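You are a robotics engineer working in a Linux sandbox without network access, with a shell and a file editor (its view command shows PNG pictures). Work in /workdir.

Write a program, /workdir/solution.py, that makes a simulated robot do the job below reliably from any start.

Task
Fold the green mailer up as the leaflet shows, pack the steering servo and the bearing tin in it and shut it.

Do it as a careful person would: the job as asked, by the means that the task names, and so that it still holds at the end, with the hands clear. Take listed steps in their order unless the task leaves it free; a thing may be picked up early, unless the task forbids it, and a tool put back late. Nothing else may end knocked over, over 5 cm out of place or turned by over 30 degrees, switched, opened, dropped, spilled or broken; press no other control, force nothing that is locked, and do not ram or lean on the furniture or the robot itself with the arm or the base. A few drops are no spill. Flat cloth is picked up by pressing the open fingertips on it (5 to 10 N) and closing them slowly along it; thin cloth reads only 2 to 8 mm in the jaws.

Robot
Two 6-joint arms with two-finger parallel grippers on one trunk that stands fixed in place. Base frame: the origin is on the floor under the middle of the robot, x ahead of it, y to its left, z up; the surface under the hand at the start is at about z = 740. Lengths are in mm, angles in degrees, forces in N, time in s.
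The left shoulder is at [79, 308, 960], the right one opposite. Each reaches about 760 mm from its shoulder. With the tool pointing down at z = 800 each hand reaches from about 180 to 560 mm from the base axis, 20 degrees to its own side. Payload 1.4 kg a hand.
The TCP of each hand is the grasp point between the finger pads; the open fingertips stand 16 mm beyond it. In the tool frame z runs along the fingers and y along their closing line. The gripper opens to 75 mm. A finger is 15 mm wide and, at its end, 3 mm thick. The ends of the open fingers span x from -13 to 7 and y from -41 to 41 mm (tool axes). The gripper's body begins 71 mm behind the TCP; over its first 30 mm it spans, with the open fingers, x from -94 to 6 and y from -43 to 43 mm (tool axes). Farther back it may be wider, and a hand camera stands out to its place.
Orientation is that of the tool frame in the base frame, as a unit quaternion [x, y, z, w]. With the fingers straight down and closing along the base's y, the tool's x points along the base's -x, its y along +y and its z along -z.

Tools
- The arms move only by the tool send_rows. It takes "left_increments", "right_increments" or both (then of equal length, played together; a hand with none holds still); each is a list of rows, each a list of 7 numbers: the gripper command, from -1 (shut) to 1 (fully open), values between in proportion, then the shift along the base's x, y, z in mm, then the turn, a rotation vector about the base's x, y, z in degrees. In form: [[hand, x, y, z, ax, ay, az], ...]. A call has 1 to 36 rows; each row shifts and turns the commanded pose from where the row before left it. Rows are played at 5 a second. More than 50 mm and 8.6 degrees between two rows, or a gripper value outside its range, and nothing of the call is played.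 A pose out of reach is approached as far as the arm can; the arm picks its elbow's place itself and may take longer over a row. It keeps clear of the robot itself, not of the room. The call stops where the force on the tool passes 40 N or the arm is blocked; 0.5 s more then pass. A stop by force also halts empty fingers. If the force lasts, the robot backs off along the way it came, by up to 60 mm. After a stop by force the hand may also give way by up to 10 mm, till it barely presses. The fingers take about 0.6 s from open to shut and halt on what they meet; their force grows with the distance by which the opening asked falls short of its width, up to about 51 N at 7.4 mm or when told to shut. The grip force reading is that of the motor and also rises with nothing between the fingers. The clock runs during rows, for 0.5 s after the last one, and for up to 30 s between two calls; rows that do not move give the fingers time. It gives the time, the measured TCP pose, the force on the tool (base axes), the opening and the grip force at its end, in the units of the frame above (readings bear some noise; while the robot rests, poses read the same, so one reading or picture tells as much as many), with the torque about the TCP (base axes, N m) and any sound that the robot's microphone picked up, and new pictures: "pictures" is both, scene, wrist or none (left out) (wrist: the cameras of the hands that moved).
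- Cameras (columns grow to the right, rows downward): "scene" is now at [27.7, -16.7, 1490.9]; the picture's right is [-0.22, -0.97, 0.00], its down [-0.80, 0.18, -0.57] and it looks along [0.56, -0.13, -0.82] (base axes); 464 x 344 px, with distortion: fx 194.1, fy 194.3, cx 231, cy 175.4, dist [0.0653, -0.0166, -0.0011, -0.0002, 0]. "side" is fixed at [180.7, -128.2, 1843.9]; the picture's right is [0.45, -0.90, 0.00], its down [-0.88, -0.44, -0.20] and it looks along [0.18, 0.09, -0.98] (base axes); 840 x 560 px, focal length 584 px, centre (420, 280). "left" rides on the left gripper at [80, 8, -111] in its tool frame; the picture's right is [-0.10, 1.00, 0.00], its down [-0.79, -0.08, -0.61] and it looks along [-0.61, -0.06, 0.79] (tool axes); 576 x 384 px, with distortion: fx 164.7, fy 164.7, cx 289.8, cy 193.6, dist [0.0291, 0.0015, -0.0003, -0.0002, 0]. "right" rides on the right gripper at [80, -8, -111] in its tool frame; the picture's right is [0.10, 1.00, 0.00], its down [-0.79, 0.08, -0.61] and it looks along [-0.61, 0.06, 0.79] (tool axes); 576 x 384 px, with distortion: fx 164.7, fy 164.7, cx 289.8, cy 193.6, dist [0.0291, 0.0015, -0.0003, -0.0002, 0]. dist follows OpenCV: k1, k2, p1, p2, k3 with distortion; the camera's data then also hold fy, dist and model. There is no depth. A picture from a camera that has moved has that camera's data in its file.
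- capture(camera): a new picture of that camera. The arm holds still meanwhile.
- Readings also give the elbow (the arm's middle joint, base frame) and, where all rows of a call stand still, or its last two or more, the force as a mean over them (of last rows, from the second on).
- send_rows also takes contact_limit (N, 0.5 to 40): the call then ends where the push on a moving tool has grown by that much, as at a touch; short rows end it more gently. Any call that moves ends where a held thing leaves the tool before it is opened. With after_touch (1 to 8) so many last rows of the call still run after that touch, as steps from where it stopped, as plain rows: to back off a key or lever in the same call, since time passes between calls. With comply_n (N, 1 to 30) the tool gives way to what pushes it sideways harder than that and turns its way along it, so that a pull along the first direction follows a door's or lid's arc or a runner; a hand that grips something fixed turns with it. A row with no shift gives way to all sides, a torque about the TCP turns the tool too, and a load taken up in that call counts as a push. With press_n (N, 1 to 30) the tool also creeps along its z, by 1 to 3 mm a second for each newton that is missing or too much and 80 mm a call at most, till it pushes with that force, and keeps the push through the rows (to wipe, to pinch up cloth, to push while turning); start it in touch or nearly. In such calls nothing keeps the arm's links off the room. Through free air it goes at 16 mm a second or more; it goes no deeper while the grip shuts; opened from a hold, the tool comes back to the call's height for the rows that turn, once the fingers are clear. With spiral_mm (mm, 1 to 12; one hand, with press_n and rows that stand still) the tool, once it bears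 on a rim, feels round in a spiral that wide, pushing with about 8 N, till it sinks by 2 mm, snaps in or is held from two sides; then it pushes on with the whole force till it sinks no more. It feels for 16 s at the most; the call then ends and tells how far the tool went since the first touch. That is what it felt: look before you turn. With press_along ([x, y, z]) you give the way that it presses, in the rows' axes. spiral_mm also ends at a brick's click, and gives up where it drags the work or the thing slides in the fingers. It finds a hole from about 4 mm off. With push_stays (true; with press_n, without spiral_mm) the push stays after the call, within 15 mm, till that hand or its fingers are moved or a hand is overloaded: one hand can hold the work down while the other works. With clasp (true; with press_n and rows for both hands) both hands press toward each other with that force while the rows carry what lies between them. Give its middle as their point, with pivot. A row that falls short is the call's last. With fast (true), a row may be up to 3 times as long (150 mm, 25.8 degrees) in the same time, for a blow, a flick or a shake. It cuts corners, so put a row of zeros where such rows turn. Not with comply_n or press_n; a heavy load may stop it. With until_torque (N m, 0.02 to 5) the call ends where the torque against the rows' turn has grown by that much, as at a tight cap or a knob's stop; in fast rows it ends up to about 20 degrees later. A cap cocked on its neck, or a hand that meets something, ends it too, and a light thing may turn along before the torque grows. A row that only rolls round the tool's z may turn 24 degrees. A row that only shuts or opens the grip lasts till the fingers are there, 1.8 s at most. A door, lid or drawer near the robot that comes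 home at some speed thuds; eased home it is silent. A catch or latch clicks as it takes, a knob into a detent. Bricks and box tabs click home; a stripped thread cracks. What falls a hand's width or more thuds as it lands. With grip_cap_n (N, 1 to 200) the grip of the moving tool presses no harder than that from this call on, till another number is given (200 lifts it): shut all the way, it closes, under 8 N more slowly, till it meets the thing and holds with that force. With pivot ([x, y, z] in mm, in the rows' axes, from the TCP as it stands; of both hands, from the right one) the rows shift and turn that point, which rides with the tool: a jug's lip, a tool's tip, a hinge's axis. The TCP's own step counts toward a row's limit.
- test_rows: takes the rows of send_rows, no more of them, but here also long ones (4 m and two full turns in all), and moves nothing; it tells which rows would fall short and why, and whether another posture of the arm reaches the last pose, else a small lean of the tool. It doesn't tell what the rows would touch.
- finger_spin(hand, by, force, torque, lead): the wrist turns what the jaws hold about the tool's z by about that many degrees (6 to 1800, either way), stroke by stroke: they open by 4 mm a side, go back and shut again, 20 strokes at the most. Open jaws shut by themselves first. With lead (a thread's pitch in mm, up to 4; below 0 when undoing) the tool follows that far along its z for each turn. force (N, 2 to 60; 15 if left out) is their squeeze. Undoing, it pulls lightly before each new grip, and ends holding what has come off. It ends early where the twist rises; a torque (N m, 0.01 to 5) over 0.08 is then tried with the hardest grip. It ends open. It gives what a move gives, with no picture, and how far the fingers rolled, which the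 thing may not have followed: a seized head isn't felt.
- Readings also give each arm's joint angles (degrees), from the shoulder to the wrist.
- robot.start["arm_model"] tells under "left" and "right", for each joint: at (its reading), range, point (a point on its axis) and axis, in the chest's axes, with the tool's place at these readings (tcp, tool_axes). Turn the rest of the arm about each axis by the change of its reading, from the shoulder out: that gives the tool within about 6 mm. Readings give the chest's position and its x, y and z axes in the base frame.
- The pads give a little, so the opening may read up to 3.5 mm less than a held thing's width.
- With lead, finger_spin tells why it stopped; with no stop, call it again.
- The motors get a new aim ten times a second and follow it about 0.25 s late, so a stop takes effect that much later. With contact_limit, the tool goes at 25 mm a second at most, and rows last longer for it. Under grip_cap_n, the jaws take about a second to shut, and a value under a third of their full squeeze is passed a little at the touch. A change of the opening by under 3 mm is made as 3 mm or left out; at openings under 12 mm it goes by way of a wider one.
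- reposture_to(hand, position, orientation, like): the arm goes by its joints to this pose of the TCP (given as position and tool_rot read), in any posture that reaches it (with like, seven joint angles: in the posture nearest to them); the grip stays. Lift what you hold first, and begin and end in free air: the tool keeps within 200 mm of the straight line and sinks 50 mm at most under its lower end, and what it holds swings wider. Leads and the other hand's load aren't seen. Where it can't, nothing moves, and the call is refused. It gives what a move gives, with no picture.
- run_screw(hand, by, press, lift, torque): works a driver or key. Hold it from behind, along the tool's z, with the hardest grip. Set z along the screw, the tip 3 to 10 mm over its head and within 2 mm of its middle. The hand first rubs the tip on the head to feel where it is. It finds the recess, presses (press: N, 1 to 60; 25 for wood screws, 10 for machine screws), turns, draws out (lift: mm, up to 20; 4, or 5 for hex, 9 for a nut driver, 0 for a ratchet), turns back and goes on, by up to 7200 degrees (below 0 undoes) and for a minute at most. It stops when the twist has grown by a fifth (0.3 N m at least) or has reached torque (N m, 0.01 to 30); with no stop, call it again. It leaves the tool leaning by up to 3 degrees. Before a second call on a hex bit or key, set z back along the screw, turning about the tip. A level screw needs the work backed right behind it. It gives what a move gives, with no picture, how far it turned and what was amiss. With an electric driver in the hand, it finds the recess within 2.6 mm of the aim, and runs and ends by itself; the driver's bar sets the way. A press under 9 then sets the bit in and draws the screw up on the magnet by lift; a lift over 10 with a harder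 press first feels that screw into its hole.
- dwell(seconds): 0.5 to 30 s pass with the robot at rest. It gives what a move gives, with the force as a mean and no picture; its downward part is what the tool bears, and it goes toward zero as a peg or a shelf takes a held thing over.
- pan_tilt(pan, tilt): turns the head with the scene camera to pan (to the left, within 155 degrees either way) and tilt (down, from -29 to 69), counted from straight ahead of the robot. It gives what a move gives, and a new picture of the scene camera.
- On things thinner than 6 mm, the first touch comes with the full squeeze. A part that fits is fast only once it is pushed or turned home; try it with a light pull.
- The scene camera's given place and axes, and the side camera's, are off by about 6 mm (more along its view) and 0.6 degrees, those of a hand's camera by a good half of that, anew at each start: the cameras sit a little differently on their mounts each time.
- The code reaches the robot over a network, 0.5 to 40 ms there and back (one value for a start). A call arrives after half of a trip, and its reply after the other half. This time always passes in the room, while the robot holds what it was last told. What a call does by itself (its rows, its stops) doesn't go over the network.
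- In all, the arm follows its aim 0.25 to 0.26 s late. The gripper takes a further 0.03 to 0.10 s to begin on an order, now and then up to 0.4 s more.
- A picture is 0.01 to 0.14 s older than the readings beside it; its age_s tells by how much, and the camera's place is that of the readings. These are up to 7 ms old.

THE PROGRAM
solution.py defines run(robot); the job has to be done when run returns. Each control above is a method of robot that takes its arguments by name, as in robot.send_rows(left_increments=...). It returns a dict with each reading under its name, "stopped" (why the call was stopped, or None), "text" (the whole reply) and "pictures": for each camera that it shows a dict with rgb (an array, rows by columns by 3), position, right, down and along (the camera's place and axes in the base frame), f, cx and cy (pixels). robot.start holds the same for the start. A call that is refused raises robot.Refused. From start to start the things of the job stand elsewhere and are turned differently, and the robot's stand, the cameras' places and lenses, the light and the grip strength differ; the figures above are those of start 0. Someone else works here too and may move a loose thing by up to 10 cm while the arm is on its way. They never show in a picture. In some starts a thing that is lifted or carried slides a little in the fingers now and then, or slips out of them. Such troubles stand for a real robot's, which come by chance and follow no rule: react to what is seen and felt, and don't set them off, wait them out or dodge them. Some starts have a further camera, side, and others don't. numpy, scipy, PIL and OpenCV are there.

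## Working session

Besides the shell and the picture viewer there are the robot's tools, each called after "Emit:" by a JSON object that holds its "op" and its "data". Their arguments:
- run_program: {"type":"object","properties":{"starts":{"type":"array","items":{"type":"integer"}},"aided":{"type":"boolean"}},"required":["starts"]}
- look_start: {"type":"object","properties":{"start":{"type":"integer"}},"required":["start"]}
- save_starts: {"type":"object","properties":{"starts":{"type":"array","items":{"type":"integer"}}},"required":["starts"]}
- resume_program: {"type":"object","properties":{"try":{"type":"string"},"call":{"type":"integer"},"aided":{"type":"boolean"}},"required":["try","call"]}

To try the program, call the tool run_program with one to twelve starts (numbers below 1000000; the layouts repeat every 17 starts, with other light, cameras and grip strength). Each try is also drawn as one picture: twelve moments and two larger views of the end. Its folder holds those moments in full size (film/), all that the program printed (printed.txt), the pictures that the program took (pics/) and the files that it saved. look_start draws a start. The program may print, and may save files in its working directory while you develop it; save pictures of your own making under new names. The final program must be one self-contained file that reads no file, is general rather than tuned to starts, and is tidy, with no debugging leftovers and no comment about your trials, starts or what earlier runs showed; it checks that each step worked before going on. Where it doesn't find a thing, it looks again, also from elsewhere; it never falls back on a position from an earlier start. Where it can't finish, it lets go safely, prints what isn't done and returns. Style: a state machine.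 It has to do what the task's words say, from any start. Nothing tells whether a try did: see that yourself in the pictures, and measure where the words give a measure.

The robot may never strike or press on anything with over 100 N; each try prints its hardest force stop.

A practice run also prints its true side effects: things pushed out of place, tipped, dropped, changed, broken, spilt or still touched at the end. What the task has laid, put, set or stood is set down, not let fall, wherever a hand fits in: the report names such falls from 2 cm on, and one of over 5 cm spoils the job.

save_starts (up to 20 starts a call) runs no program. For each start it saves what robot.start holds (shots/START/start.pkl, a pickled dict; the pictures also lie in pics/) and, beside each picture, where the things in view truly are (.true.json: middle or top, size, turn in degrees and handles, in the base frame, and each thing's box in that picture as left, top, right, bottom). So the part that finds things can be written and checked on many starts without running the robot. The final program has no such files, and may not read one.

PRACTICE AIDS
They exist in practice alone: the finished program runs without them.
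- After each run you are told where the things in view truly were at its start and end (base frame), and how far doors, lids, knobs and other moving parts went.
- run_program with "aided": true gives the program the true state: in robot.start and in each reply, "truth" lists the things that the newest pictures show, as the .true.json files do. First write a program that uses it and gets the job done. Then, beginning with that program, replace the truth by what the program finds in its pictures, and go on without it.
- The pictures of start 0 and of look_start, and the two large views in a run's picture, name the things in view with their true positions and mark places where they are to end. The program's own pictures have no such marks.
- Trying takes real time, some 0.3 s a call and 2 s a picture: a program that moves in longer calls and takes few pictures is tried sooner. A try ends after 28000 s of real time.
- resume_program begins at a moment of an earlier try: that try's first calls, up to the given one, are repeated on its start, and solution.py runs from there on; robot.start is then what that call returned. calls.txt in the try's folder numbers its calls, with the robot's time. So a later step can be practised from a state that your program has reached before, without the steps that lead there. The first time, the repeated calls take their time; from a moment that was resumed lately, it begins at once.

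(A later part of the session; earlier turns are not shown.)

Emit:
{"op": "run_program", "data": {"starts": [51,52,53,54,55,56,57,58,59,60], "aided": true}}

```text
start 51: the program ran to its end; ended at 1101 s after 508 calls; force stops 0; side effects: none; picture: runs/078_start51/film.png
truly, at the start (base frame, mm): green mailer middle [383.0, -140.0, 741.0], turned -120.0 degrees; steering servo middle [473.0, 240.0, 750.0], turned -125.0 degrees; green mailer inside top [386.0, -142.0, 743.0], turned -120.0 degrees; bearing tin middle [466.0, -376.0, 748.0], turned -86.0 degrees; green mailer right inner wall middle [290.0, -301.0, 741.0], turned to 0.0 degrees (shut 90.0, open 0.0); green mailer right wall top middle [306.0, -273.0, 741.0], turned to 0.0 degrees (shut 90.0, open 0.0); green mailer right outer wall middle [323.0, -244.0, 741.0], turned to -0.0 degrees (shut 90.0, open 0.0); green mailer right back ear middle [399.0, -277.0, 741.0], turned to 0.0 degrees (shut 90.0, open 0.0); green mailer right front ear middle [256.0, -195.0, 741.0], turned to -0.0 degrees (shut 90.0, open 0.0); green mailer right lid wing middle [476.0, -310.0, 741.0], turned to 0.0 degrees (shut 90.0, open 0.0)
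truly, at the end (base frame, mm): green mailer middle [400.0, 12.0, 741.0], turned -98.0 degrees; steering servo middle [407.0, 37.0, 753.0], turned 173.0 degrees; green mailer inside top [404.0, 12.0, 743.0], turned -98.0 degrees; bearing tin middle [397.0, -12.0, 751.0], turned -156.0 degrees; green mailer left front ear middle [383.0, 104.0, 770.0], turned to 89.5 degrees (shut 90.0, open 0.0); green mailer left wall top middle [413.0, 99.0, 801.0], turned to 84.1 degrees (shut 90.0, open 0.0); green mailer right wall top middle [387.0, -74.0, 801.0], turned to 82.0 degrees (shut 90.0, open 0.0); green mailer left outer wall middle [414.0, 103.0, 771.0], turned to 89.6 degrees (shut 90.0, open 0.0); green mailer left inner wall middle [413.0, 95.0, 772.0], turned to 95.2 degrees (shut 90.0, open 0.0); green mailer right front ear middle [357.0, -70.0, 770.0], turned to 89.5 degrees (shut 90.0, open 0.0); green mailer left lid wing middle [412.0, 89.0, 777.0], turned to 95.4 degrees (shut 90.0, open 0.0); green mailer right outer wall middle [387.0, -78.0, 771.0], turned to 89.6 degrees (shut 90.0, open 0.0); green mailer right inner wall middle [388.0, -71.0, 772.0], turned to 97.3 degrees (shut 90.0, open 0.0); green mailer left back ear middle [442.0, 95.0, 769.0], turned to 89.5 degrees (shut 90.0, open 0.0); green mailer right lid wing middle [390.0, -64.0, 777.0], turned to 95.9 degrees (shut 90.0, open 0.0); green mailer right back ear middle [417.0, -79.0, 769.0], turned to 89.5 degrees (shut 90.0, open 0.0)
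truly, parts that move: green mailer right inner wall turns from 90 (shut) to 0 (open) degrees: 0 at the start, -0.6 to 111.8 on the way, 97.3 at the end; green mailer right wall top turns from 90 (shut) to 0 (open) degrees: 0 at the start, -6.1 to 89.5 on the way, 82 at the end; green mailer right outer wall turns from 90 (shut) to 0 (open) degrees: -0 at the start, -0.1 to 90.4 on the way, 89.6 at the end; green mailer right back ear turns from 90 (shut) to 0 (open) degrees: 0 at the start, -11 to 140 on the way, 89.5 at the end; green mailer right front ear turns from 90 (shut) to 0 (open) degrees: -0 at the start, -17.7 to 142.6 on the way, 89.5 at the end; green mailer right lid wing turns from 90 (shut) to 0 (open) degrees: 0 at the start, 0 to 160.2 on the way, 95.9 at the end; green mailer back wall turns from 90 (shut) to 0 (open) degrees: -0 at the start, -0.1 to 91.3 on the way, 91.2 at the end; green mailer front wall turns from 90 (shut) to 0 (open) degrees: 0 at the start, 0 to 142.7 on the way, 89.3 at the end
508 END done

start 52: the program ran to its end; ended at 1256 s after 598 calls; force stops 0; side effects: none; picture: runs/078_start52/film.png
truly, at the start (base frame, mm): green mailer middle [347.0, -81.0, 741.0], turned -75.0 degrees; steering servo middle [400.0, 230.0, 750.0], turned -81.0 degrees; green mailer inside top [351.0, -80.0, 743.0], turned -75.0 degrees; bearing tin middle [402.0, -412.0, 748.0], turned -112.0 degrees; green mailer left wall top middle [309.0, 68.0, 741.0], turned to 0.0 degrees (shut 90.0, open 0.0); green mailer left outer wall middle [317.0, 36.0, 741.0], turned to -0.0 degrees (shut 90.0, open 0.0); green mailer left front ear middle [240.0, 6.0, 741.0], turned to -0.0 degrees (shut 90.0, open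 0.0); green mailer left inner wall middle [301.0, 99.0, 741.0], turned to 0.0 degrees (shut 90.0, open 0.0); green mailer left back ear middle [399.0, 47.0, 741.0], turned to 0.0 degrees (shut 90.0, open 0.0); green mailer front wall middle [267.0, -102.0, 741.0], turned to 0.0 degrees (shut 90.0, open 0.0); green mailer back wall middle [428.0, -60.0, 741.0], turned to -0.0 degrees (shut 90.0, open 0.0); green mailer left lid wing middle [482.0, 59.0, 741.0], turned to 0.0 degrees (shut 90.0, open 0.0); green mailer lid middle [507.0, -39.0, 741.0], turned to -0.0 degrees (shut 90.0, open 0.0); green mailer right front ear middle [296.0, -209.0, 741.0], turned to -0.0 degrees (shut 90.0, open 0.0); green mailer right outer wall middle [377.0, -197.0, 741.0], turned to -0.0 degrees (shut 90.0, open 0.0); green mailer right back ear middle [455.0, -168.0, 741.0], turned to 0.0 degrees (shut 90.0, open 0.0)
truly, at the end (base frame, mm): green mailer middle [399.0, -5.0, 741.0], turned -99.0 degrees; green mailer inside top [403.0, -5.0, 743.0], turned -99.0 degrees; bearing tin middle [396.0, -31.0, 751.0], turned -178.0 degrees; green mailer right wall top middle [385.0, -91.0, 801.0], turned to 82.4 degrees (shut 90.0, open 0.0); green mailer right front ear middle [355.0, -86.0, 770.0], turned to 89.5 degrees (shut 90.0, open 0.0); green mailer right outer wall middle [385.0, -95.0, 771.0], turned to 89.6 degrees (shut 90.0, open 0.0); green mailer left front ear middle [382.0, 87.0, 770.0], turned to 89.5 degrees (shut 90.0, open 0.0); green mailer right inner wall middle [386.0, -88.0, 772.0], turned to 96.8 degrees (shut 90.0, open 0.0); green mailer left wall top middle [413.0, 82.0, 801.0], turned to 84.1 degrees (shut 90.0, open 0.0); green mailer right lid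 wing middle [387.0, -82.0, 777.0], turned to 94.3 degrees (shut 90.0, open 0.0); green mailer right back ear middle [414.0, -96.0, 769.0], turned to 89.5 degrees (shut 90.0, open 0.0); green mailer left outer wall middle [413.0, 85.0, 771.0], turned to 89.6 degrees (shut 90.0, open 0.0); green mailer left inner wall middle [412.0, 78.0, 772.0], turned to 95.2 degrees (shut 90.0, open 0.0); green mailer left lid wing middle [412.0, 72.0, 777.0], turned to 93.7 degrees (shut 90.0, open 0.0)
truly, parts that move: green mailer left wall top turns from 90 (shut) to 0 (open) degrees: 0 at the start, -2.5 to 98.6 on the way, 84.1 at the end; green mailer left outer wall turns from 90 (shut) to 0 (open) degrees: -0 at the start, -0 to 90.4 on the way, 89.6 at the end; green mailer left front ear turns from 90 (shut) to 0 (open) degrees: -0 at the start, -17.2 to 145.1 on the way, 89.5 at the end; green mailer left inner wall turns from 90 (shut) to 0 (open) degrees: 0 at the start, -0.8 to 107.1 on the way, 95.2 at the end; green mailer left back ear turns from 90 (shut) to 0 (open) degrees: 0 at the start, -0.8 to 139.8 on the way, 89.5 at the end; green mailer front wall turns from 90 (shut) to 0 (open) degrees: 0 at the start, 0 to 142.5 on the way, 89.3 at the end; green mailer back wall turns from 90 (shut) to 0 (open) degrees: -0 at the start, -0.1 to 91.3 on the way, 91.2 at the end; green mailer left lid wing turns from 90 (shut) to 0 (open) degrees: 0 at the start, 0 to 156.8 on the way, 93.7 at the end
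598 END done

start 53: the program ran to its end; ended at 1164 s after 542 calls; force stops 0; side effects: none; picture: runs/078_start53/film.png
truly, at the start (base frame, mm): green mailer middle [443.0, 142.0, 741.0], turned -102.0 degrees; steering servo middle [431.0, 402.0, 750.0], turned -120.0 degrees; green mailer inside top [447.0, 141.0, 743.0], turned -102.0 degrees; bearing tin middle [463.0, -229.0, 748.0], turned -66.0 degrees; green mailer left front ear middle [385.0, 268.0, 741.0], turned to -0.0 degrees (shut 90.0, open 0.0); green mailer left inner wall middle [481.0, 324.0, 741.0], turned to 0.0 degrees (shut 90.0, open 0.0); green mailer left wall top middle [474.0, 292.0, 741.0], turned to 0.0 degrees (shut 90.0, open 0.0); green mailer left outer wall middle [467.0, 260.0, 741.0], turned to -0.0 degrees (shut 90.0, open 0.0); green mailer right inner wall middle [405.0, -40.0, 741.0], turned to 0.0 degrees (shut 90.0, open 0.0)
truly, at the end (base frame, mm): green mailer middle [392.0, 19.0, 741.0], turned -101.0 degrees; steering servo middle [407.0, 41.0, 753.0], turned 172.0 degrees; green mailer inside top [396.0, 18.0, 743.0], turned -101.0 degrees; bearing tin middle [389.0, -8.0, 751.0], turned -79.0 degrees; green mailer left front ear middle [378.0, 111.0, 770.0], turned to 89.5 degrees (shut 90.0, open 0.0); green mailer left wall top middle [409.0, 105.0, 801.0], turned to 84.6 degrees (shut 90.0, open 0.0); green mailer left outer wall middle [409.0, 109.0, 771.0], turned to 89.5 degrees (shut 90.0, open 0.0); green mailer left inner wall middle [408.0, 102.0, 772.0], turned to 94.6 degrees (shut 90.0, open 0.0); green mailer left lid wing middle [408.0, 96.0, 777.0], turned to 93.7 degrees (shut 90.0, open 0.0); green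 mailer right wall top middle [376.0, -67.0, 801.0], turned to 81.7 degrees (shut 90.0, open 0.0); green mailer right front ear middle [346.0, -61.0, 770.0], turned to 89.5 degrees (shut 90.0, open 0.0); green mailer right outer wall middle [376.0, -70.0, 771.0], turned to 89.6 degrees (shut 90.0, open 0.0); green mailer left back ear middle [438.0, 100.0, 769.0], turned to 89.5 degrees (shut 90.0, open 0.0); green mailer right inner wall middle [377.0, -63.0, 772.0], turned to 97.5 degrees (shut 90.0, open 0.0); green mailer right lid wing middle [379.0, -58.0, 777.0], turned to 93.2 degrees (shut 90.0, open 0.0); green mailer right back ear middle [405.0, -72.0, 769.0], turned to 89.5 degrees (shut 90.0, open 0.0)
truly, parts that move: green mailer left front ear turns from 90 (shut) to 0 (open) degrees: -0 at the start, -21.1 to 145.9 on the way, 89.5 at the end; green mailer left inner wall turns from 90 (shut) to 0 (open) degrees: 0 at the start, 0 to 108.1 on the way, 94.6 at the end; green mailer left wall top turns from 90 (shut) to 0 (open) degrees: 0 at the start, 0 to 98.5 on the way, 84.6 at the end; green mailer left outer wall turns from 90 (shut) to 0 (open) degrees: -0 at the start, -0 to 90.4 on the way, 89.5 at the end; green mailer right inner wall turns from 90 (shut) to 0 (open) degrees: 0 at the start, -0.4 to 111 on the way, 97.5 at the end; green mailer front wall turns from 90 (shut) to 0 (open) degrees: 0 at the start, 0 to 143.9 on the way, 89.2 at the end; green mailer left back ear turns from 90 (shut) to 0 (open) degrees: 0 at the start, -0.7 to 142.9 on the way, 89.5 at the end; green mailer back wall turns from 90 (shut) to 0 (open) degrees: -0 at the start, -0 to 91.3 on the way, 91.2 at the end
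542 END done

start 54: the program ran to its end; ended at 1161 s after 536 calls; force stops 0; side effects: none; picture: runs/078_start54/film.png
truly, at the start (base frame, mm): green mailer middle [306.0, 51.0, 741.0], turned -63.0 degrees; steering servo middle [428.0, 345.0, 750.0], turned -89.0 degrees; green mailer inside top [310.0, 53.0, 743.0], turned -63.0 degrees; bearing tin middle [385.0, -256.0, 748.0], turned -71.0 degrees; green mailer left back ear middle [328.0, 187.0, 741.0], turned to 0.0 degrees (shut 90.0, open 0.0); green mailer right outer wall middle [362.0, -56.0, 741.0], turned to -0.0 degrees (shut 90.0, open 0.0); green mailer right front ear middle [285.0, -86.0, 741.0], turned to -0.0 degrees (shut 90.0, open 0.0); green mailer right wall top middle [377.0, -85.0, 741.0], turned to 0.0 degrees (shut 90.0, open 0.0); green mailer right inner wall middle [392.0, -114.0, 741.0], turned to 0.0 degrees (shut 90.0, open 0.0); green mailer left lid wing middle [407.0, 217.0, 741.0], turned to 0.0 degrees (shut 90.0, open 0.0); green mailer left outer wall middle [251.0, 158.0, 741.0], turned to -0.0 degrees (shut 90.0, open 0.0); green mailer left wall top middle [235.0, 187.0, 741.0], turned to 0.0 degrees (shut 90.0, open 0.0); green mailer left inner wall middle [221.0, 215.0, 741.0], turned to 0.0 degrees (shut 90.0, open 0.0); green mailer right back ear middle [430.0, -10.0, 741.0], turned to 0.0 degrees (shut 90.0, open 0.0); green mailer front wall middle [232.0, 12.0, 741.0], turned to 0.0 degrees (shut 90.0, open 0.0); green mailer back wall middle [380.0, 89.0, 741.0], turned to -0.0 degrees (shut 90.0, open 0.0)
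truly, at the end (base frame, mm): green mailer middle [394.0, 11.0, 741.0], turned -100.0 degrees; bearing tin middle [390.0, -13.0, 751.0], turned -97.0 degrees; green mailer left front ear middle [378.0, 103.0, 770.0], turned to 89.5 degrees (shut 90.0, open 0.0); green mailer left wall top middle [408.0, 98.0, 801.0], turned to 83.7 degrees (shut 90.0, open 0.0); green mailer right wall top middle [379.0, -75.0, 801.0], turned to 81.0 degrees (shut 90.0, open 0.0); green mailer left outer wall middle [409.0, 101.0, 771.0], turned to 89.6 degrees (shut 90.0, open 0.0); green mailer left inner wall middle [408.0, 94.0, 772.0], turned to 95.6 degrees (shut 90.0, open 0.0); green mailer right front ear middle [349.0, -70.0, 770.0], turned to 89.5 degrees (shut 90.0, open 0.0); green mailer right outer wall middle [379.0, -78.0, 771.0], turned to 89.6 degrees (shut 90.0, open 0.0); green mailer left lid wing middle [408.0, 87.0, 777.0], turned to 96.2 degrees (shut 90.0, open 0.0); green mailer right inner wall middle [380.0, -71.0, 773.0], turned to 98.2 degrees (shut 90.0, open 0.0); green mailer right lid wing middle [382.0, -65.0, 777.0], turned to 94.6 degrees (shut 90.0, open 0.0); green mailer right back ear middle [409.0, -80.0, 769.0], turned to 89.5 degrees (shut 90.0, open 0.0); green mailer left back ear middle [438.0, 93.0, 769.0], turned to 89.5 degrees (shut 90.0, open 0.0)
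truly, parts that move: green mailer left back ear turns from 90 (shut) to 0 (open) degrees: 0 at the start, -0.8 to 138.9 on the way, 89.5 at the end; green mailer right outer wall turns from 90 (shut) to 0 (open) degrees: -0 at the start, -0 to 90.4 on the way, 89.6 at the end; green mailer right front ear turns from 90 (shut) to 0 (open) degrees: -0 at the start, -12.8 to 141.4 on the way, 89.5 at the end; green mailer right wall top turns from 90 (shut) to 0 (open) degrees: 0 at the start, -0.1 to 89.2 on the way, 81 at the end; green mailer right inner wall turns from 90 (shut) to 0 (open) degrees: 0 at the start, -0.1 to 112 on the way, 98.2 at the end; green mailer left lid wing turns from 90 (shut) to 0 (open) degrees: 0 at the start, 0 to 160.8 on the way, 96.2 at the end; green mailer left outer wall turns from 90 (shut) to 0 (open) degrees: -0 at the start, -0 to 90.4 on the way, 89.6 at the end; green mailer left wall top turns from 90 (shut) to 0 (open) degrees: 0 at the start, -2.7 to 98.6 on the way, 83.7 at the end
536 END done

start 55: the program ran to its end; ended at 1106 s after 507 calls; force stops 0; side effects: none; picture: runs/078_start55/film.png
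truly, at the start (base frame, mm): green mailer middle [408.0, -49.0, 741.0], turned -134.0 degrees; steering servo middle [515.0, 273.0, 750.0], turned -80.0 degrees; green mailer inside top [411.0, -52.0, 743.0], turned -134.0 degrees; bearing tin middle [532.0, -377.0, 748.0], turned -70.0 degrees; green mailer front wall middle [349.0, 9.0, 741.0], turned to 0.0 degrees (shut 90.0, open 0.0); green mailer left front ear middle [427.0, 88.0, 741.0], turned to -0.0 degrees (shut 90.0, open 0.0); green mailer right front ear middle [272.0, -72.0, 741.0], turned to -0.0 degrees (shut 90.0, open 0.0); green mailer left outer wall middle [492.0, 37.0, 741.0], turned to -0.0 degrees (shut 90.0, open 0.0); green mailer left wall top middle [515.0, 61.0, 741.0], turned to 0.0 degrees (shut 90.0, open 0.0); green mailer left inner wall middle [538.0, 84.0, 741.0], turned to 0.0 degrees (shut 90.0, open 0.0); green mailer right outer wall middle [324.0, -136.0, 741.0], turned to -0.0 degrees (shut 90.0, open 0.0); green mailer right wall top middle [302.0, -159.0, 741.0], turned to -0.0 degrees (shut 90.0, open 0.0); green mailer back wall middle [468.0, -107.0, 741.0], turned to -0.0 degrees (shut 90.0, open 0.0); green mailer left back ear middle [545.0, -27.0, 741.0], turned to 0.0 degrees (shut 90.0, open 0.0); green mailer right inner wall middle [279.0, -182.0, 741.0], turned to 0.0 degrees (shut 90.0, open 0.0); green mailer right back ear middle [390.0, -186.0, 741.0], turned to 0.0 degrees (shut 90.0, open 0.0)
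truly, at the end (base frame, mm): green mailer middle [398.0, 5.0, 741.0], turned -96.0 degrees; steering servo middle [409.0, 36.0, 753.0], turned 3.0 degrees; green mailer inside top [402.0, 5.0, 743.0], turned -96.0 degrees; bearing tin middle [399.0, -20.0, 751.0], turned -79.0 degrees; green mailer left wall top middle [407.0, 92.0, 801.0], turned to 84.5 degrees (shut 90.0, open 0.0); green mailer left front ear middle [377.0, 95.0, 770.0], turned to 89.5 degrees (shut 90.0, open 0.0); green mailer right wall top middle [389.0, -82.0, 801.0], turned to 78.6 degrees (shut 90.0, open 0.0); green mailer left outer wall middle [408.0, 95.0, 771.0], turned to 89.5 degrees (shut 90.0, open 0.0); green mailer right front ear middle [359.0, -79.0, 770.0], turned to 89.5 degrees (shut 90.0, open 0.0); green mailer right outer wall middle [389.0, -86.0, 771.0], turned to 89.6 degrees (shut 90.0, open 0.0); green mailer left inner wall middle [407.0, 88.0, 772.0], turned to 94.7 degrees (shut 90.0, open 0.0); green mailer left lid wing middle [407.0, 82.0, 777.0], turned to 94.2 degrees (shut 90.0, open 0.0); green mailer right inner wall middle [389.0, -79.0, 773.0], turned to 100.5 degrees (shut 90.0, open 0.0); green mailer right lid wing middle [391.0, -73.0, 777.0], turned to 94.4 degrees (shut 90.0, open 0.0); green mailer right back ear middle [419.0, -85.0, 769.0], turned to 89.5 degrees (shut 90.0, open 0.0); green mailer left back ear middle [437.0, 89.0, 769.0], turned to 89.5 degrees (shut 90.0, open 0.0)
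truly, parts that move: green mailer front wall turns from 90 (shut) to 0 (open) degrees: 0 at the start, 0 to 142.8 on the way, 89.2 at the end; green mailer left front ear turns from 90 (shut) to 0 (open) degrees: -0 at the start, -17.9 to 143.3 on the way, 89.5 at the end; green mailer right front ear turns from 90 (shut) to 0 (open) degrees: -0 at the start, -17.9 to 142.8 on the way, 89.5 at the end; green mailer left outer wall turns from 90 (shut) to 0 (open) degrees: -0 at the start, -0 to 90.4 on the way, 89.5 at the end; green mailer left wall top turns from 90 (shut) to 0 (open) degrees: 0 at the start, 0 to 98.5 on the way, 84.5 at the end; green mailer left inner wall turns from 90 (shut) to 0 (open) degrees: 0 at the start, 0 to 107.6 on the way, 94.7 at the end; green mailer right outer wall turns from 90 (shut) to 0 (open) degrees: -0 at the start, -6.1 to 90.4 on the way, 89.6 at the end; green mailer right wall top turns from 90 (shut) to 0 (open) degrees: -0 at the start, -1 to 83.2 on the way, 78.6 at the end
507 END done

start 56: the program ran to its end; ended at 1197 s after 566 calls; force stops 0; side effects: none; picture: runs/078_start56/film.png
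truly, at the start (base frame, mm): green mailer middle [265.0, 93.0, 741.0], turned -96.0 degrees; steering servo middle [334.0, 384.0, 750.0], turned -64.0 degrees; green mailer inside top [269.0, 93.0, 743.0], turned -96.0 degrees; bearing tin middle [353.0, -258.0, 748.0], turned -113.0 degrees; green mailer left back ear middle [358.0, 195.0, 741.0], turned to 0.0 degrees (shut 90.0, open 0.0); green mailer left wall top middle [281.0, 246.0, 741.0], turned to 0.0 degrees (shut 90.0, open 0.0); green mailer left inner wall middle [284.0, 278.0, 741.0], turned to 0.0 degrees (shut 90.0, open 0.0); green mailer left outer wall middle [277.0, 213.0, 741.0], turned to -0.0 degrees (shut 90.0, open 0.0); green mailer left lid wing middle [440.0, 177.0, 741.0], turned to 0.0 degrees (shut 90.0, open 0.0); green mailer left front ear middle [195.0, 213.0, 741.0], turned to -0.0 degrees (shut 90.0, open 0.0); green mailer back wall middle [348.0, 85.0, 741.0], turned to -0.0 degrees (shut 90.0, open 0.0); green mailer lid middle [429.0, 76.0, 741.0], turned to -0.0 degrees (shut 90.0, open 0.0); orange phase lead middle [603.0, -409.0, 750.0]; green mailer front wall middle [182.0, 102.0, 741.0], turned to 0.0 degrees (shut 90.0, open 0.0); second lead board middle [628.0, -409.0, 743.0], turned -90.0 degrees; green mailer tuck flap middle [507.0, 68.0, 741.0], turned to -0.0 degrees (shut 90.0, open 0.0)
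truly, at the end (base frame, mm): green mailer middle [393.0, 3.0, 741.0], turned -100.0 degrees; steering servo middle [406.0, 33.0, 753.0], turned -4.0 degrees; green mailer inside top [397.0, 2.0, 743.0], turned -100.0 degrees; bearing tin middle [381.0, -28.0, 751.0], turned -172.0 degrees; green mailer right wall top middle [378.0, -84.0, 801.0], turned to 81.3 degrees (shut 90.0, open 0.0); green mailer left front ear middle [378.0, 94.0, 770.0], turned to 89.5 degrees (shut 90.0, open 0.0); green mailer left wall top middle [408.0, 89.0, 801.0], turned to 84.8 degrees (shut 90.0, open 0.0); blue phase lead middle [604.0, 467.0, 750.0]; orange phase lead middle [603.0, -409.0, 750.0]; green mailer right front ear middle [348.0, -78.0, 770.0], turned to 89.5 degrees (shut 90.0, open 0.0); green mailer right outer wall middle [377.0, -87.0, 771.0], turned to 89.6 degrees (shut 90.0, open 0.0); green mailer left outer wall middle [409.0, 92.0, 771.0], turned to 89.5 degrees (shut 90.0, open 0.0); green mailer right inner wall middle [378.0, -80.0, 773.0], turned to 98.0 degrees (shut 90.0, open 0.0); green mailer right lid wing middle [380.0, -74.0, 777.0], turned to 94.3 degrees (shut 90.0, open 0.0); green mailer left inner wall middle [408.0, 85.0, 772.0], turned to 94.4 degrees (shut 90.0, open 0.0); green mailer right back ear middle [407.0, -89.0, 769.0], turned to 89.5 degrees (shut 90.0, open 0.0)
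truly, parts that move: green mailer left back ear turns from 90 (shut) to 0 (open) degrees: 0 at the start, -1 to 139.9 on the way, 89.5 at the end; green mailer left wall top turns from 90 (shut) to 0 (open) degrees: 0 at the start, -0.1 to 99.4 on the way, 84.8 at the end; green mailer left inner wall turns from 90 (shut) to 0 (open) degrees: 0 at the start, 0 to 105.9 on the way, 94.4 at the end; green mailer left outer wall turns from 90 (shut) to 0 (open) degrees: -0 at the start, -0 to 90.4 on the way, 89.5 at the end; green mailer left lid wing turns from 90 (shut) to 0 (open) degrees: 0 at the start, -0.3 to 159.4 on the way, 95.3 at the end; green mailer left front ear turns from 90 (shut) to 0 (open) degrees: -0 at the start, -19 to 147.3 on the way, 89.5 at the end; green mailer back wall turns from 90 (shut) to 0 (open) degrees: -0 at the start, -0.1 to 91.3 on the way, 91.1 at the end; green mailer lid turns from 90 (shut) to 0 (open) degrees: -0 at the start, -7.7 to 91.4 on the way, 91.4 at the end
566 END done

start 57: the program ran to its end; ended at 1171 s after 542 calls; force stops 0; side effects: none; picture: runs/078_start57/film.png
truly, at the start (base frame, mm): green mailer middle [451.0, -69.0, 741.0], turned -84.0 degrees; steering servo middle [493.0, 266.0, 750.0], turned -95.0 degrees; green mailer inside top [455.0, -68.0, 743.0], turned -84.0 degrees; bearing tin middle [521.0, -368.0, 748.0], turned -95.0 degrees; green mailer right inner wall middle [471.0, -253.0, 741.0], turned to 0.0 degrees (shut 90.0, open 0.0); green mailer right wall top middle [468.0, -221.0, 741.0], turned to 0.0 degrees (shut 90.0, open 0.0); green mailer right front ear middle [381.0, -188.0, 741.0], turned to -0.0 degrees (shut 90.0, open 0.0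); green mailer left inner wall middle [432.0, 116.0, 741.0], turned to 0.0 degrees (shut 90.0, open 0.0)
truly, at the end (base frame, mm): green mailer middle [386.0, 6.0, 741.0], turned -105.0 degrees; steering servo middle [407.0, 34.0, 753.0], turned -11.0 degrees; green mailer inside top [390.0, 5.0, 743.0], turned -105.0 degrees; bearing tin middle [384.0, -22.0, 751.0], turned -144.0 degrees; green mailer right wall top middle [363.0, -78.0, 801.0], turned to 81.6 degrees (shut 90.0, open 0.0); green mailer left front ear middle [380.0, 99.0, 770.0], turned to 89.5 degrees (shut 90.0, open 0.0); green mailer left wall top middle [409.0, 91.0, 801.0], turned to 85.7 degrees (shut 90.0, open 0.0); green mailer right outer wall middle [362.0, -81.0, 771.0], turned to 89.6 degrees (shut 90.0, open 0.0); green mailer right front ear middle [334.0, -70.0, 770.0], turned to 89.5 degrees (shut 90.0, open 0.0); green mailer left outer wall middle [410.0, 94.0, 771.0], turned to 89.5 degrees (shut 90.0, open 0.0); green mailer right inner wall middle [364.0, -74.0, 773.0], turned to 97.7 degrees (shut 90.0, open 0.0); green mailer right back ear middle [392.0, -86.0, 769.0], turned to 89.5 degrees (shut 90.0, open 0.0); green mailer right lid wing middle [366.0, -71.0, 777.0], turned to 89.0 degrees (shut 90.0, open 0.0); green mailer left inner wall middle [408.0, 87.0, 772.0], turned to 93.6 degrees (shut 90.0, open 0.0); green mailer left lid wing middle [408.0, 83.0, 777.0], turned to 89.3 degrees (shut 90.0, open 0.0)
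truly, parts that move: green mailer right inner wall turns from 90 (shut) to 0 (open) degrees: 0 at the start, 0 to 113.1 on the way, 97.7 at the end; green mailer right wall top turns from 90 (shut) to 0 (open) degrees: 0 at the start, 0 to 90.3 on the way, 81.6 at the end; green mailer right front ear turns from 90 (shut) to 0 (open) degrees: -0 at the start, -19.3 to 144.9 on the way, 89.5 at the end; green mailer left inner wall turns from 90 (shut) to 0 (open) degrees: 0 at the start, -0.6 to 110.1 on the way, 93.6 at the end; green mailer right outer wall turns from 90 (shut) to 0 (open) degrees: -0 at the start, -0 to 90.4 on the way, 89.6 at the end; green mailer front wall turns from 90 (shut) to 0 (open) degrees: 0 at the start, 0 to 143.3 on the way, 89.2 at the end; green mailer back wall turns from 90 (shut) to 0 (open) degrees: -0 at the start, -0 to 91.3 on the way, 91.3 at the end; green mailer right back ear turns from 90 (shut) to 0 (open) degrees: 0 at the start, -10.4 to 138.3 on the way, 89.5 at the end
542 END done

start 58: the program ran to its end; ended at 1076 s after 487 calls; force stops 0; side effects: none; picture: runs/078_start58/film.png
truly, at the start (base frame, mm): green mailer middle [460.0, 140.0, 741.0], turned -36.0 degrees; steering servo middle [474.0, 420.0, 750.0], turned -112.0 degrees; green mailer inside top [463.0, 143.0, 743.0], turned -36.0 degrees; bearing tin middle [490.0, -228.0, 748.0], turned -78.0 degrees; green mailer left wall top middle [336.0, 229.0, 741.0], turned to 0.0 degrees (shut 90.0, open 0.0); green mailer left outer wall middle [362.0, 210.0, 741.0], turned to -0.0 degrees (shut 90.0, open 0.0); green mailer left inner wall middle [309.0, 248.0, 741.0], turned to 0.0 degrees (shut 90.0,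 open 0.0); green mailer left front ear middle [322.0, 138.0, 741.0], turned to -0.0 degrees (shut 90.0, open 0.0); green mailer left back ear middle [418.0, 271.0, 741.0], turned to 0.0 degrees (shut 90.0, open 0.0); green mailer front wall middle [412.0, 72.0, 741.0], turned to 0.0 degrees (shut 90.0, open 0.0); green mailer back wall middle [509.0, 208.0, 741.0], turned to -0.0 degrees (shut 90.0, open 0.0); green mailer left lid wing middle [475.0, 333.0, 741.0], turned to 0.0 degrees (shut 90.0, open 0.0); green mailer lid middle [557.0, 274.0, 741.0], turned to -0.0 degrees (shut 90.0, open 0.0); green mailer right front ear middle [503.0, 8.0, 741.0], turned to -0.0 degrees (shut 90.0, open 0.0); green mailer right outer wall middle [558.0, 69.0, 741.0], turned to -0.0 degrees (shut 90.0, open 0.0); green mailer right back ear middle [598.0, 142.0, 741.0], turned to 0.0 degrees (shut 90.0, open 0.0)
truly, at the end (base frame, mm): green mailer middle [388.0, 3.0, 741.0], turned -99.0 degrees; green mailer inside top [392.0, 2.0, 743.0], turned -99.0 degrees; bearing tin middle [385.0, -23.0, 751.0], turned -88.0 degrees; green mailer right wall top middle [375.0, -84.0, 801.0], turned to 81.4 degrees (shut 90.0, open 0.0); green mailer left front ear middle [371.0, 94.0, 770.0], turned to 89.5 degrees (shut 90.0, open 0.0); green mailer left wall top middle [401.0, 89.0, 801.0], turned to 84.5 degrees (shut 90.0, open 0.0); green mailer right front ear middle [345.0, -80.0, 770.0], turned to 89.5 degrees (shut 90.0, open 0.0); green mailer right outer wall middle [375.0, -87.0, 771.0], turned to 89.6 degrees (shut 90.0, open 0.0); green mailer left outer wall middle [402.0, 93.0, 771.0], turned to 89.5 degrees (shut 90.0, open 0.0); green mailer right inner wall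 middle [376.0, -80.0, 773.0], turned to 97.9 degrees (shut 90.0, open 0.0); green mailer right lid wing middle [377.0, -75.0, 777.0], turned to 94.2 degrees (shut 90.0, open 0.0); green mailer left inner wall middle [401.0, 85.0, 772.0], turned to 94.7 degrees (shut 90.0, open 0.0); green mailer right back ear middle [405.0, -89.0, 769.0], turned to 89.5 degrees (shut 90.0, open 0.0); green mailer left lid wing middle [401.0, 79.0, 777.0], turned to 95.3 degrees (shut 90.0, open 0.0)
truly, parts that move: green mailer left wall top turns from 90 (shut) to 0 (open) degrees: 0 at the start, -3.4 to 98.7 on the way, 84.5 at the end; green mailer left outer wall turns from 90 (shut) to 0 (open) degrees: -0 at the start, -3.5 to 90.3 on the way, 89.5 at the end; green mailer left inner wall turns from 90 (shut) to 0 (open) degrees: 0 at the start, -0.6 to 107.2 on the way, 94.7 at the end; green mailer left front ear turns from 90 (shut) to 0 (open) degrees: -0 at the start, -12.5 to 143.2 on the way, 89.5 at the end; green mailer left back ear turns from 90 (shut) to 0 (open) degrees: 0 at the start, -0.9 to 140.1 on the way, 89.5 at the end; green mailer front wall turns from 90 (shut) to 0 (open) degrees: 0 at the start, 0 to 140.8 on the way, 89.2 at the end; green mailer back wall turns from 90 (shut) to 0 (open) degrees: -0 at the start, -0.1 to 91.3 on the way, 91.2 at the end; green mailer left lid wing turns from 90 (shut) to 0 (open) degrees: 0 at the start, 0 to 159.4 on the way, 95.3 at the end
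487 END done

start 59: the program ran to its end; ended at 1106 s after 503 calls; force stops 0; side effects: none; picture: runs/078_start59/film.png
truly, at the start (base frame, mm): green mailer middle [407.0, -181.0, 741.0], turned -108.0 degrees; steering servo middle [484.0, 186.0, 750.0], turned -83.0 degrees; green mailer inside top [410.0, -183.0, 743.0], turned -108.0 degrees; bearing tin middle [458.0, -413.0, 748.0], turned -96.0 degrees; green mailer right inner wall middle [351.0, -358.0, 741.0], turned to 0.0 degrees (shut 90.0, open 0.0); green mailer right wall top middle [360.0, -328.0, 741.0], turned to 0.0 degrees (shut 90.0, open 0.0); green mailer right outer wall middle [370.0, -296.0, 741.0], turned to -0.0 degrees (shut 90.0, open 0.0); green mailer right front ear middle [295.0, -263.0, 741.0], turned to -0.0 degrees (shut 90.0, open 0.0); green mailer right back ear middle [451.0, -312.0, 741.0], turned to 0.0 degrees (shut 90.0, open 0.0); yellow phase lead middle [703.0, 407.0, 750.0]; green mailer right lid wing middle [534.0, -328.0, 741.0], turned to 0.0 degrees (shut 90.0, open 0.0)
truly, at the end (base frame, mm): green mailer middle [393.0, -5.0, 741.0], turned -99.0 degrees; steering servo middle [410.0, 25.0, 753.0], turned -8.0 degrees; green mailer inside top [396.0, -5.0, 743.0], turned -99.0 degrees; bearing tin middle [395.0, -33.0, 751.0], turned -112.0 degrees; green mailer right wall top middle [378.0, -91.0, 801.0], turned to 79.9 degrees (shut 90.0, open 0.0); green mailer left front ear middle [377.0, 87.0, 770.0], turned to 89.5 degrees (shut 90.0, open 0.0); green mailer left wall top middle [407.0, 82.0, 801.0], turned to 84.4 degrees (shut 90.0, open 0.0); green mailer right front ear middle [348.0, -86.0, 770.0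], turned to 89.5 degrees (shut 90.0, open 0.0); green mailer right outer wall middle [378.0, -94.0, 771.0], turned to 89.6 degrees (shut 90.0, open 0.0); green mailer right inner wall middle [379.0, -87.0, 773.0], turned to 99.3 degrees (shut 90.0, open 0.0); green mailer right lid wing middle [381.0, -82.0, 777.0], turned to 93.6 degrees (shut 90.0, open 0.0); green mailer left outer wall middle [407.0, 85.0, 771.0], turned to 89.6 degrees (shut 90.0, open 0.0); green mailer right back ear middle [408.0, -96.0, 769.0], turned to 89.5 degrees (shut 90.0, open 0.0); green mailer left inner wall middle [406.0, 78.0, 772.0], turned to 94.9 degrees (shut 90.0, open 0.0); green mailer left lid wing middle [406.0, 72.0, 777.0], turned to 94.5 degrees (shut 90.0, open 0.0)
truly, parts that move: green mailer right inner wall turns from 90 (shut) to 0 (open) degrees: 0 at the start, -0.5 to 111.6 on the way, 99.3 at the end; green mailer right wall top turns from 90 (shut) to 0 (open) degrees: 0 at the start, -3.9 to 83.1 on the way, 79.9 at the end; green mailer right outer wall turns from 90 (shut) to 0 (open) degrees: -0 at the start, -0 to 90.4 on the way, 89.6 at the end; green mailer right front ear turns from 90 (shut) to 0 (open) degrees: -0 at the start, -13.2 to 143.5 on the way, 89.5 at the end; green mailer right back ear turns from 90 (shut) to 0 (open) degrees: 0 at the start, -10.3 to 137.7 on the way, 89.5 at the end; green mailer right lid wing turns from 90 (shut) to 0 (open) degrees: 0 at the start, 0 to 159.3 on the way, 93.6 at the end; green mailer front wall turns from 90 (shut) to 0 (open) degrees: 0 at the start, 0 to 141.2 on the way, 89.3 at the end; green mailer back wall turns from 90 (shut) to 0 (open) degrees: -0 at the start, -0.1 to 91.3 on the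 way, 91.2 at the end
503 END done

start 60: the program ran to its end; ended at 1410 s after 657 calls; force stops 0; side effects: none; picture: runs/078_start60/film.png
truly, at the start (base frame, mm): green mailer middle [479.0, 57.0, 741.0], turned -84.0 degrees; steering servo middle [495.0, 320.0, 750.0], turned -89.0 degrees; green mailer inside top [483.0, 58.0, 743.0], turned -84.0 degrees; bearing tin middle [527.0, -296.0, 748.0], turned -124.0 degrees; green mailer right front ear middle [410.0, -62.0, 741.0], turned to -0.0 degrees (shut 90.0, open 0.0); green mailer front wall middle [397.0, 48.0, 741.0], turned to 0.0 degrees (shut 90.0, open 0.0); green mailer right outer wall middle [493.0, -63.0, 741.0], turned to -0.0 degrees (shut 90.0, open 0.0); green mailer right wall top middle [497.0, -95.0, 741.0], turned to 0.0 degrees (shut 90.0, open 0.0); green mailer right inner wall middle [500.0, -127.0, 741.0], turned to 0.0 degrees (shut 90.0, open 0.0); green mailer left front ear middle [385.0, 158.0, 741.0], turned to -0.0 degrees (shut 90.0, open 0.0); green mailer left outer wall middle [466.0, 177.0, 741.0], turned to -0.0 degrees (shut 90.0, open 0.0); green mailer left wall top middle [462.0, 210.0, 741.0], turned to 0.0 degrees (shut 90.0, open 0.0); green mailer left inner wall middle [459.0, 242.0, 741.0], turned to 0.0 degrees (shut 90.0, open 0.0); green mailer right back ear middle [573.0, -44.0, 741.0], turned to 0.0 degrees (shut 90.0, open 0.0); green mailer back wall middle [563.0, 67.0, 741.0], turned to -0.0 degrees (shut 90.0, open 0.0); green mailer left back ear middle [549.0, 177.0, 741.0], turned to 0.0 degrees (shut 90.0, open 0.0)
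truly, at the end (base frame, mm): green mailer middle [398.0, 15.0, 741.0], turned -104.0 degrees; steering servo middle [416.0, 50.0, 753.0], turned -11.0 degrees; green mailer inside top [402.0, 14.0, 743.0], turned -104.0 degrees; bearing tin middle [396.0, -9.0, 751.0], turned -120.0 degrees; green mailer left front ear middle [389.0, 108.0, 770.0], turned to 89.5 degrees (shut 90.0, open 0.0); green mailer left wall top middle [419.0, 101.0, 801.0], turned to 84.5 degrees (shut 90.0, open 0.0); green mailer right wall top middle [377.0, -70.0, 801.0], turned to 81.6 degrees (shut 90.0, open 0.0); green mailer left outer wall middle [419.0, 104.0, 771.0], turned to 89.6 degrees (shut 90.0, open 0.0); green mailer right outer wall middle [376.0, -73.0, 771.0], turned to 89.6 degrees (shut 90.0, open 0.0); green mailer left inner wall middle [418.0, 97.0, 772.0], turned to 94.8 degrees (shut 90.0, open 0.0); green mailer right front ear middle [347.0, -62.0, 770.0], turned to 89.5 degrees (shut 90.0, open 0.0); green mailer left lid wing middle [417.0, 91.0, 777.0], turned to 95.2 degrees (shut 90.0, open 0.0); green mailer right inner wall middle [378.0, -66.0, 773.0], turned to 97.6 degrees (shut 90.0, open 0.0); green mailer right back ear middle [406.0, -77.0, 769.0], turned to 89.5 degrees (shut 90.0, open 0.0); green mailer right lid wing middle [380.0, -61.0, 777.0], turned to 92.1 degrees (shut 90.0, open 0.0)
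truly, parts that move: green mailer right front ear turns from 90 (shut) to 0 (open) degrees: -0 at the start, -14.7 to 144.3 on the way, 89.5 at the end; green mailer front wall turns from 90 (shut) to 0 (open) degrees: 0 at the start, 0 to 141.9 on the way, 89.2 at the end; green mailer right outer wall turns from 90 (shut) to 0 (open) degrees: -0 at the start, -0 to 90.4 on the way, 89.6 at the end; green mailer right wall top turns from 90 (shut) to 0 (open) degrees: 0 at the start, 0 to 90.8 on the way, 81.6 at the end; green mailer right inner wall turns from 90 (shut) to 0 (open) degrees: 0 at the start, 0 to 111.8 on the way, 97.6 at the end; green mailer left front ear turns from 90 (shut) to 0 (open) degrees: -0 at the start, -14.7 to 145.8 on the way, 89.5 at the end; green mailer left outer wall turns from 90 (shut) to 0 (open) degrees: -0 at the start, -0 to 90.5 on the way, 89.6 at the end; green mailer left wall top turns from 90 (shut) to 0 (open) degrees: 0 at the start, -0.1 to 99.1 on the way, 84.5 at the end
657 END done
```

```bash
cd /workdir && python3 dev/sum2.py 78 2>&1 | cut -c1-260 | head -90
```

```text
078_start51 508 END done
078_start52 
   !!482 pack: the bearing tin isn't in the jaws
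   495:packb#2 
   !!505 pack: the bearing tin isn't in the jaws
   512:seekb#2 518:packb#3 598 END done
078_start53 542 END done
078_start54 536 END done
078_start55 507 END done
078_start56 172:crack_front#2 566 END done
078_start57 542 END done
078_start58 487 END done
078_start59 503 END done
078_start60 186:spin#4 
   !!562 shut: the lid doesn't come down freely
   600:fold_wingl#2 624:shut#2 657 END done
```

```bash
cd /workdir && grep -n "" runs/078_start52/log.txt | sed -n '/pack/,$p' | cut -c1-220 | head -70; echo ------; sed -n '/crack_tuck/,$p' runs/078_start60/log.txt | cut -c1-220; echo; for s in 51 52 53 54 55 56 57 58 59 60; do tail -n 3 runs/078_start$s/log.txt | cut -c1-200 | head -2; done
```

```text
51:444 pack steering servo
52:    spot 452 steer 10 0.78 (401,436) e(-2,-2) -1
53:     (392,-8) -92 e(-2,0) 0.5 
54:    spot 467 steer 75 0.73 (399,17) e(4,-3) -6
55:469 pack bearing tin
56:    spot 477 beari 10 0.81 (397,-413) e(-1,-1)
57:    480 pack>carry>go_ in row 10 (right hand): the held thing left the tool; the commanded pose
58:  !! 482 pack: the bearing tin isn't in the jaws
59:482 recover
60:     (392,-8) -92 e(-1,1) 0.6 
61:489 seek bearing tin
62:    spot 491 beari 600 0.79 (382,-336) e(-1,-1)
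63:     (392,-8) -92 e(-2,0) 0.6 
64:495 pack bearing tin
65:    spot 499 beari 10 0.82 (382,-335) e(-1,0)
66:    503 pack>carry>go_ in row 1 (right hand): the held thing left the tool; the commanded pose 
67:  !! 505 pack: the bearing tin isn't in the jaws
68:505 recover
69:     (392,-8) -92 e(-2,0) 0.5 
70:512 seek bearing tin
71:    spot 514 beari 600 0.84 (362,-192) e(-2,-1)
72:     (392,-8) -92 e(-2,0) 0.6 
73:518 pack bearing tin
74:    spot 525 beari 10 0.93 (363,-191) e(-1,0)
75:     (392,-8) -92 e(-2,0) 0.5 
76:    spot 538 beari 75 0.77 (395,-37) e(1,-2)
77:540 crack_tuck
78:     (391,-9) -92 e(-1,-0) 0.5  lid=3(+1) tuck=37(+2)
79:560 shut
80:     (395,-5) -99 e(-1,1) 0.2  back=91(-2) lid=91(-2) tuck=88(+3)
81:  !! 598 The mailer is folded, packed and shut.
82:598 END done
------
525 crack_tuck
     (390,-2) -91 e(-2,1) -0.8  lid=1(+0) tuck=37(+2)
542 shut
  !! 562 shut: the lid doesn't come down freely
562 recover
     (367,132) -86 e(-1,1) -0.4  back=90(-2) lid=14(+2) tuck=73(-2) wL=78(+1)
569 open_lid
     (368,132) -86 e(1,2) -0.2  lid=-6(+0) tuck=67(+2)
584 shift 
     (398,-0) -90 e(-1,-0) -0.8 
600 fold_wing left
    615 fold_wing>go_ in row 11 (left hand): the held thing left the tool; the commanded pose 
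     (402,-3) -93 e(-1,1) -0.6  lid=-2(+1) tuck=62(+2) wL=95(+0)
624 shut
     (397,13) -104 e(-1,1) -0.3  lid=91(+1) tuck=88(+2)
  !! 657 The mailer is folded, packed and shut.
657 END done

     (394,11) -99 e(1,1) -1.1  back=91(-2) lid=91(+0) tuck=88(+2)
  !! 508 The mailer is folded, packed and shut.
     (395,-5) -99 e(-1,1) 0.2  back=91(-2) lid=91(-2) tuck=88(+3)
  !! 598 The mailer is folded, packed and shut.
     (395,19) -101 e(-0,0) 0.2  back=91(-2) lid=91(-3) tuck=88(+3)
  !! 542 The mailer is folded, packed and shut.
     (394,13) -100 e(-1,0) -0.2  back=91(-2) lid=91(-2) tuck=88(+2)
  !! 536 The mailer is folded, packed and shut.
     (394,5) -96 e(-1,0) 0.1  back=91(-2) lid=91(+7) tuck=88(+2)
  !! 507 The mailer is folded, packed and shut.
     (397,2) -100 e(0,-1) -0.3  back=91(-2) lid=91(+0) tuck=88(+2)
  !! 566 The mailer is folded, packed and shut.
     (386,8) -105 e(1,1) -0.5  back=91(-2) lid=91(+1) tuck=88(+1) iL=94(+5) wL=89(+4)
  !! 542 The mailer is folded, packed and shut.
     (395,4) -99 e(-1,-0) -0.2  back=91(-2) lid=91(+0) tuck=88(+2)
  !! 487 The mailer is folded, packed and shut.
     (384,0) -99 e(2,2) -1.2  back=91(-2) lid=91(-3) tuck=88(+2)
  !! 503 The mailer is folded, packed and shut.
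     (397,13) -104 e(-1,1) -0.3  lid=91(+1) tuck=88(+2)
  !! 657 The mailer is folded, packed and shut.
```

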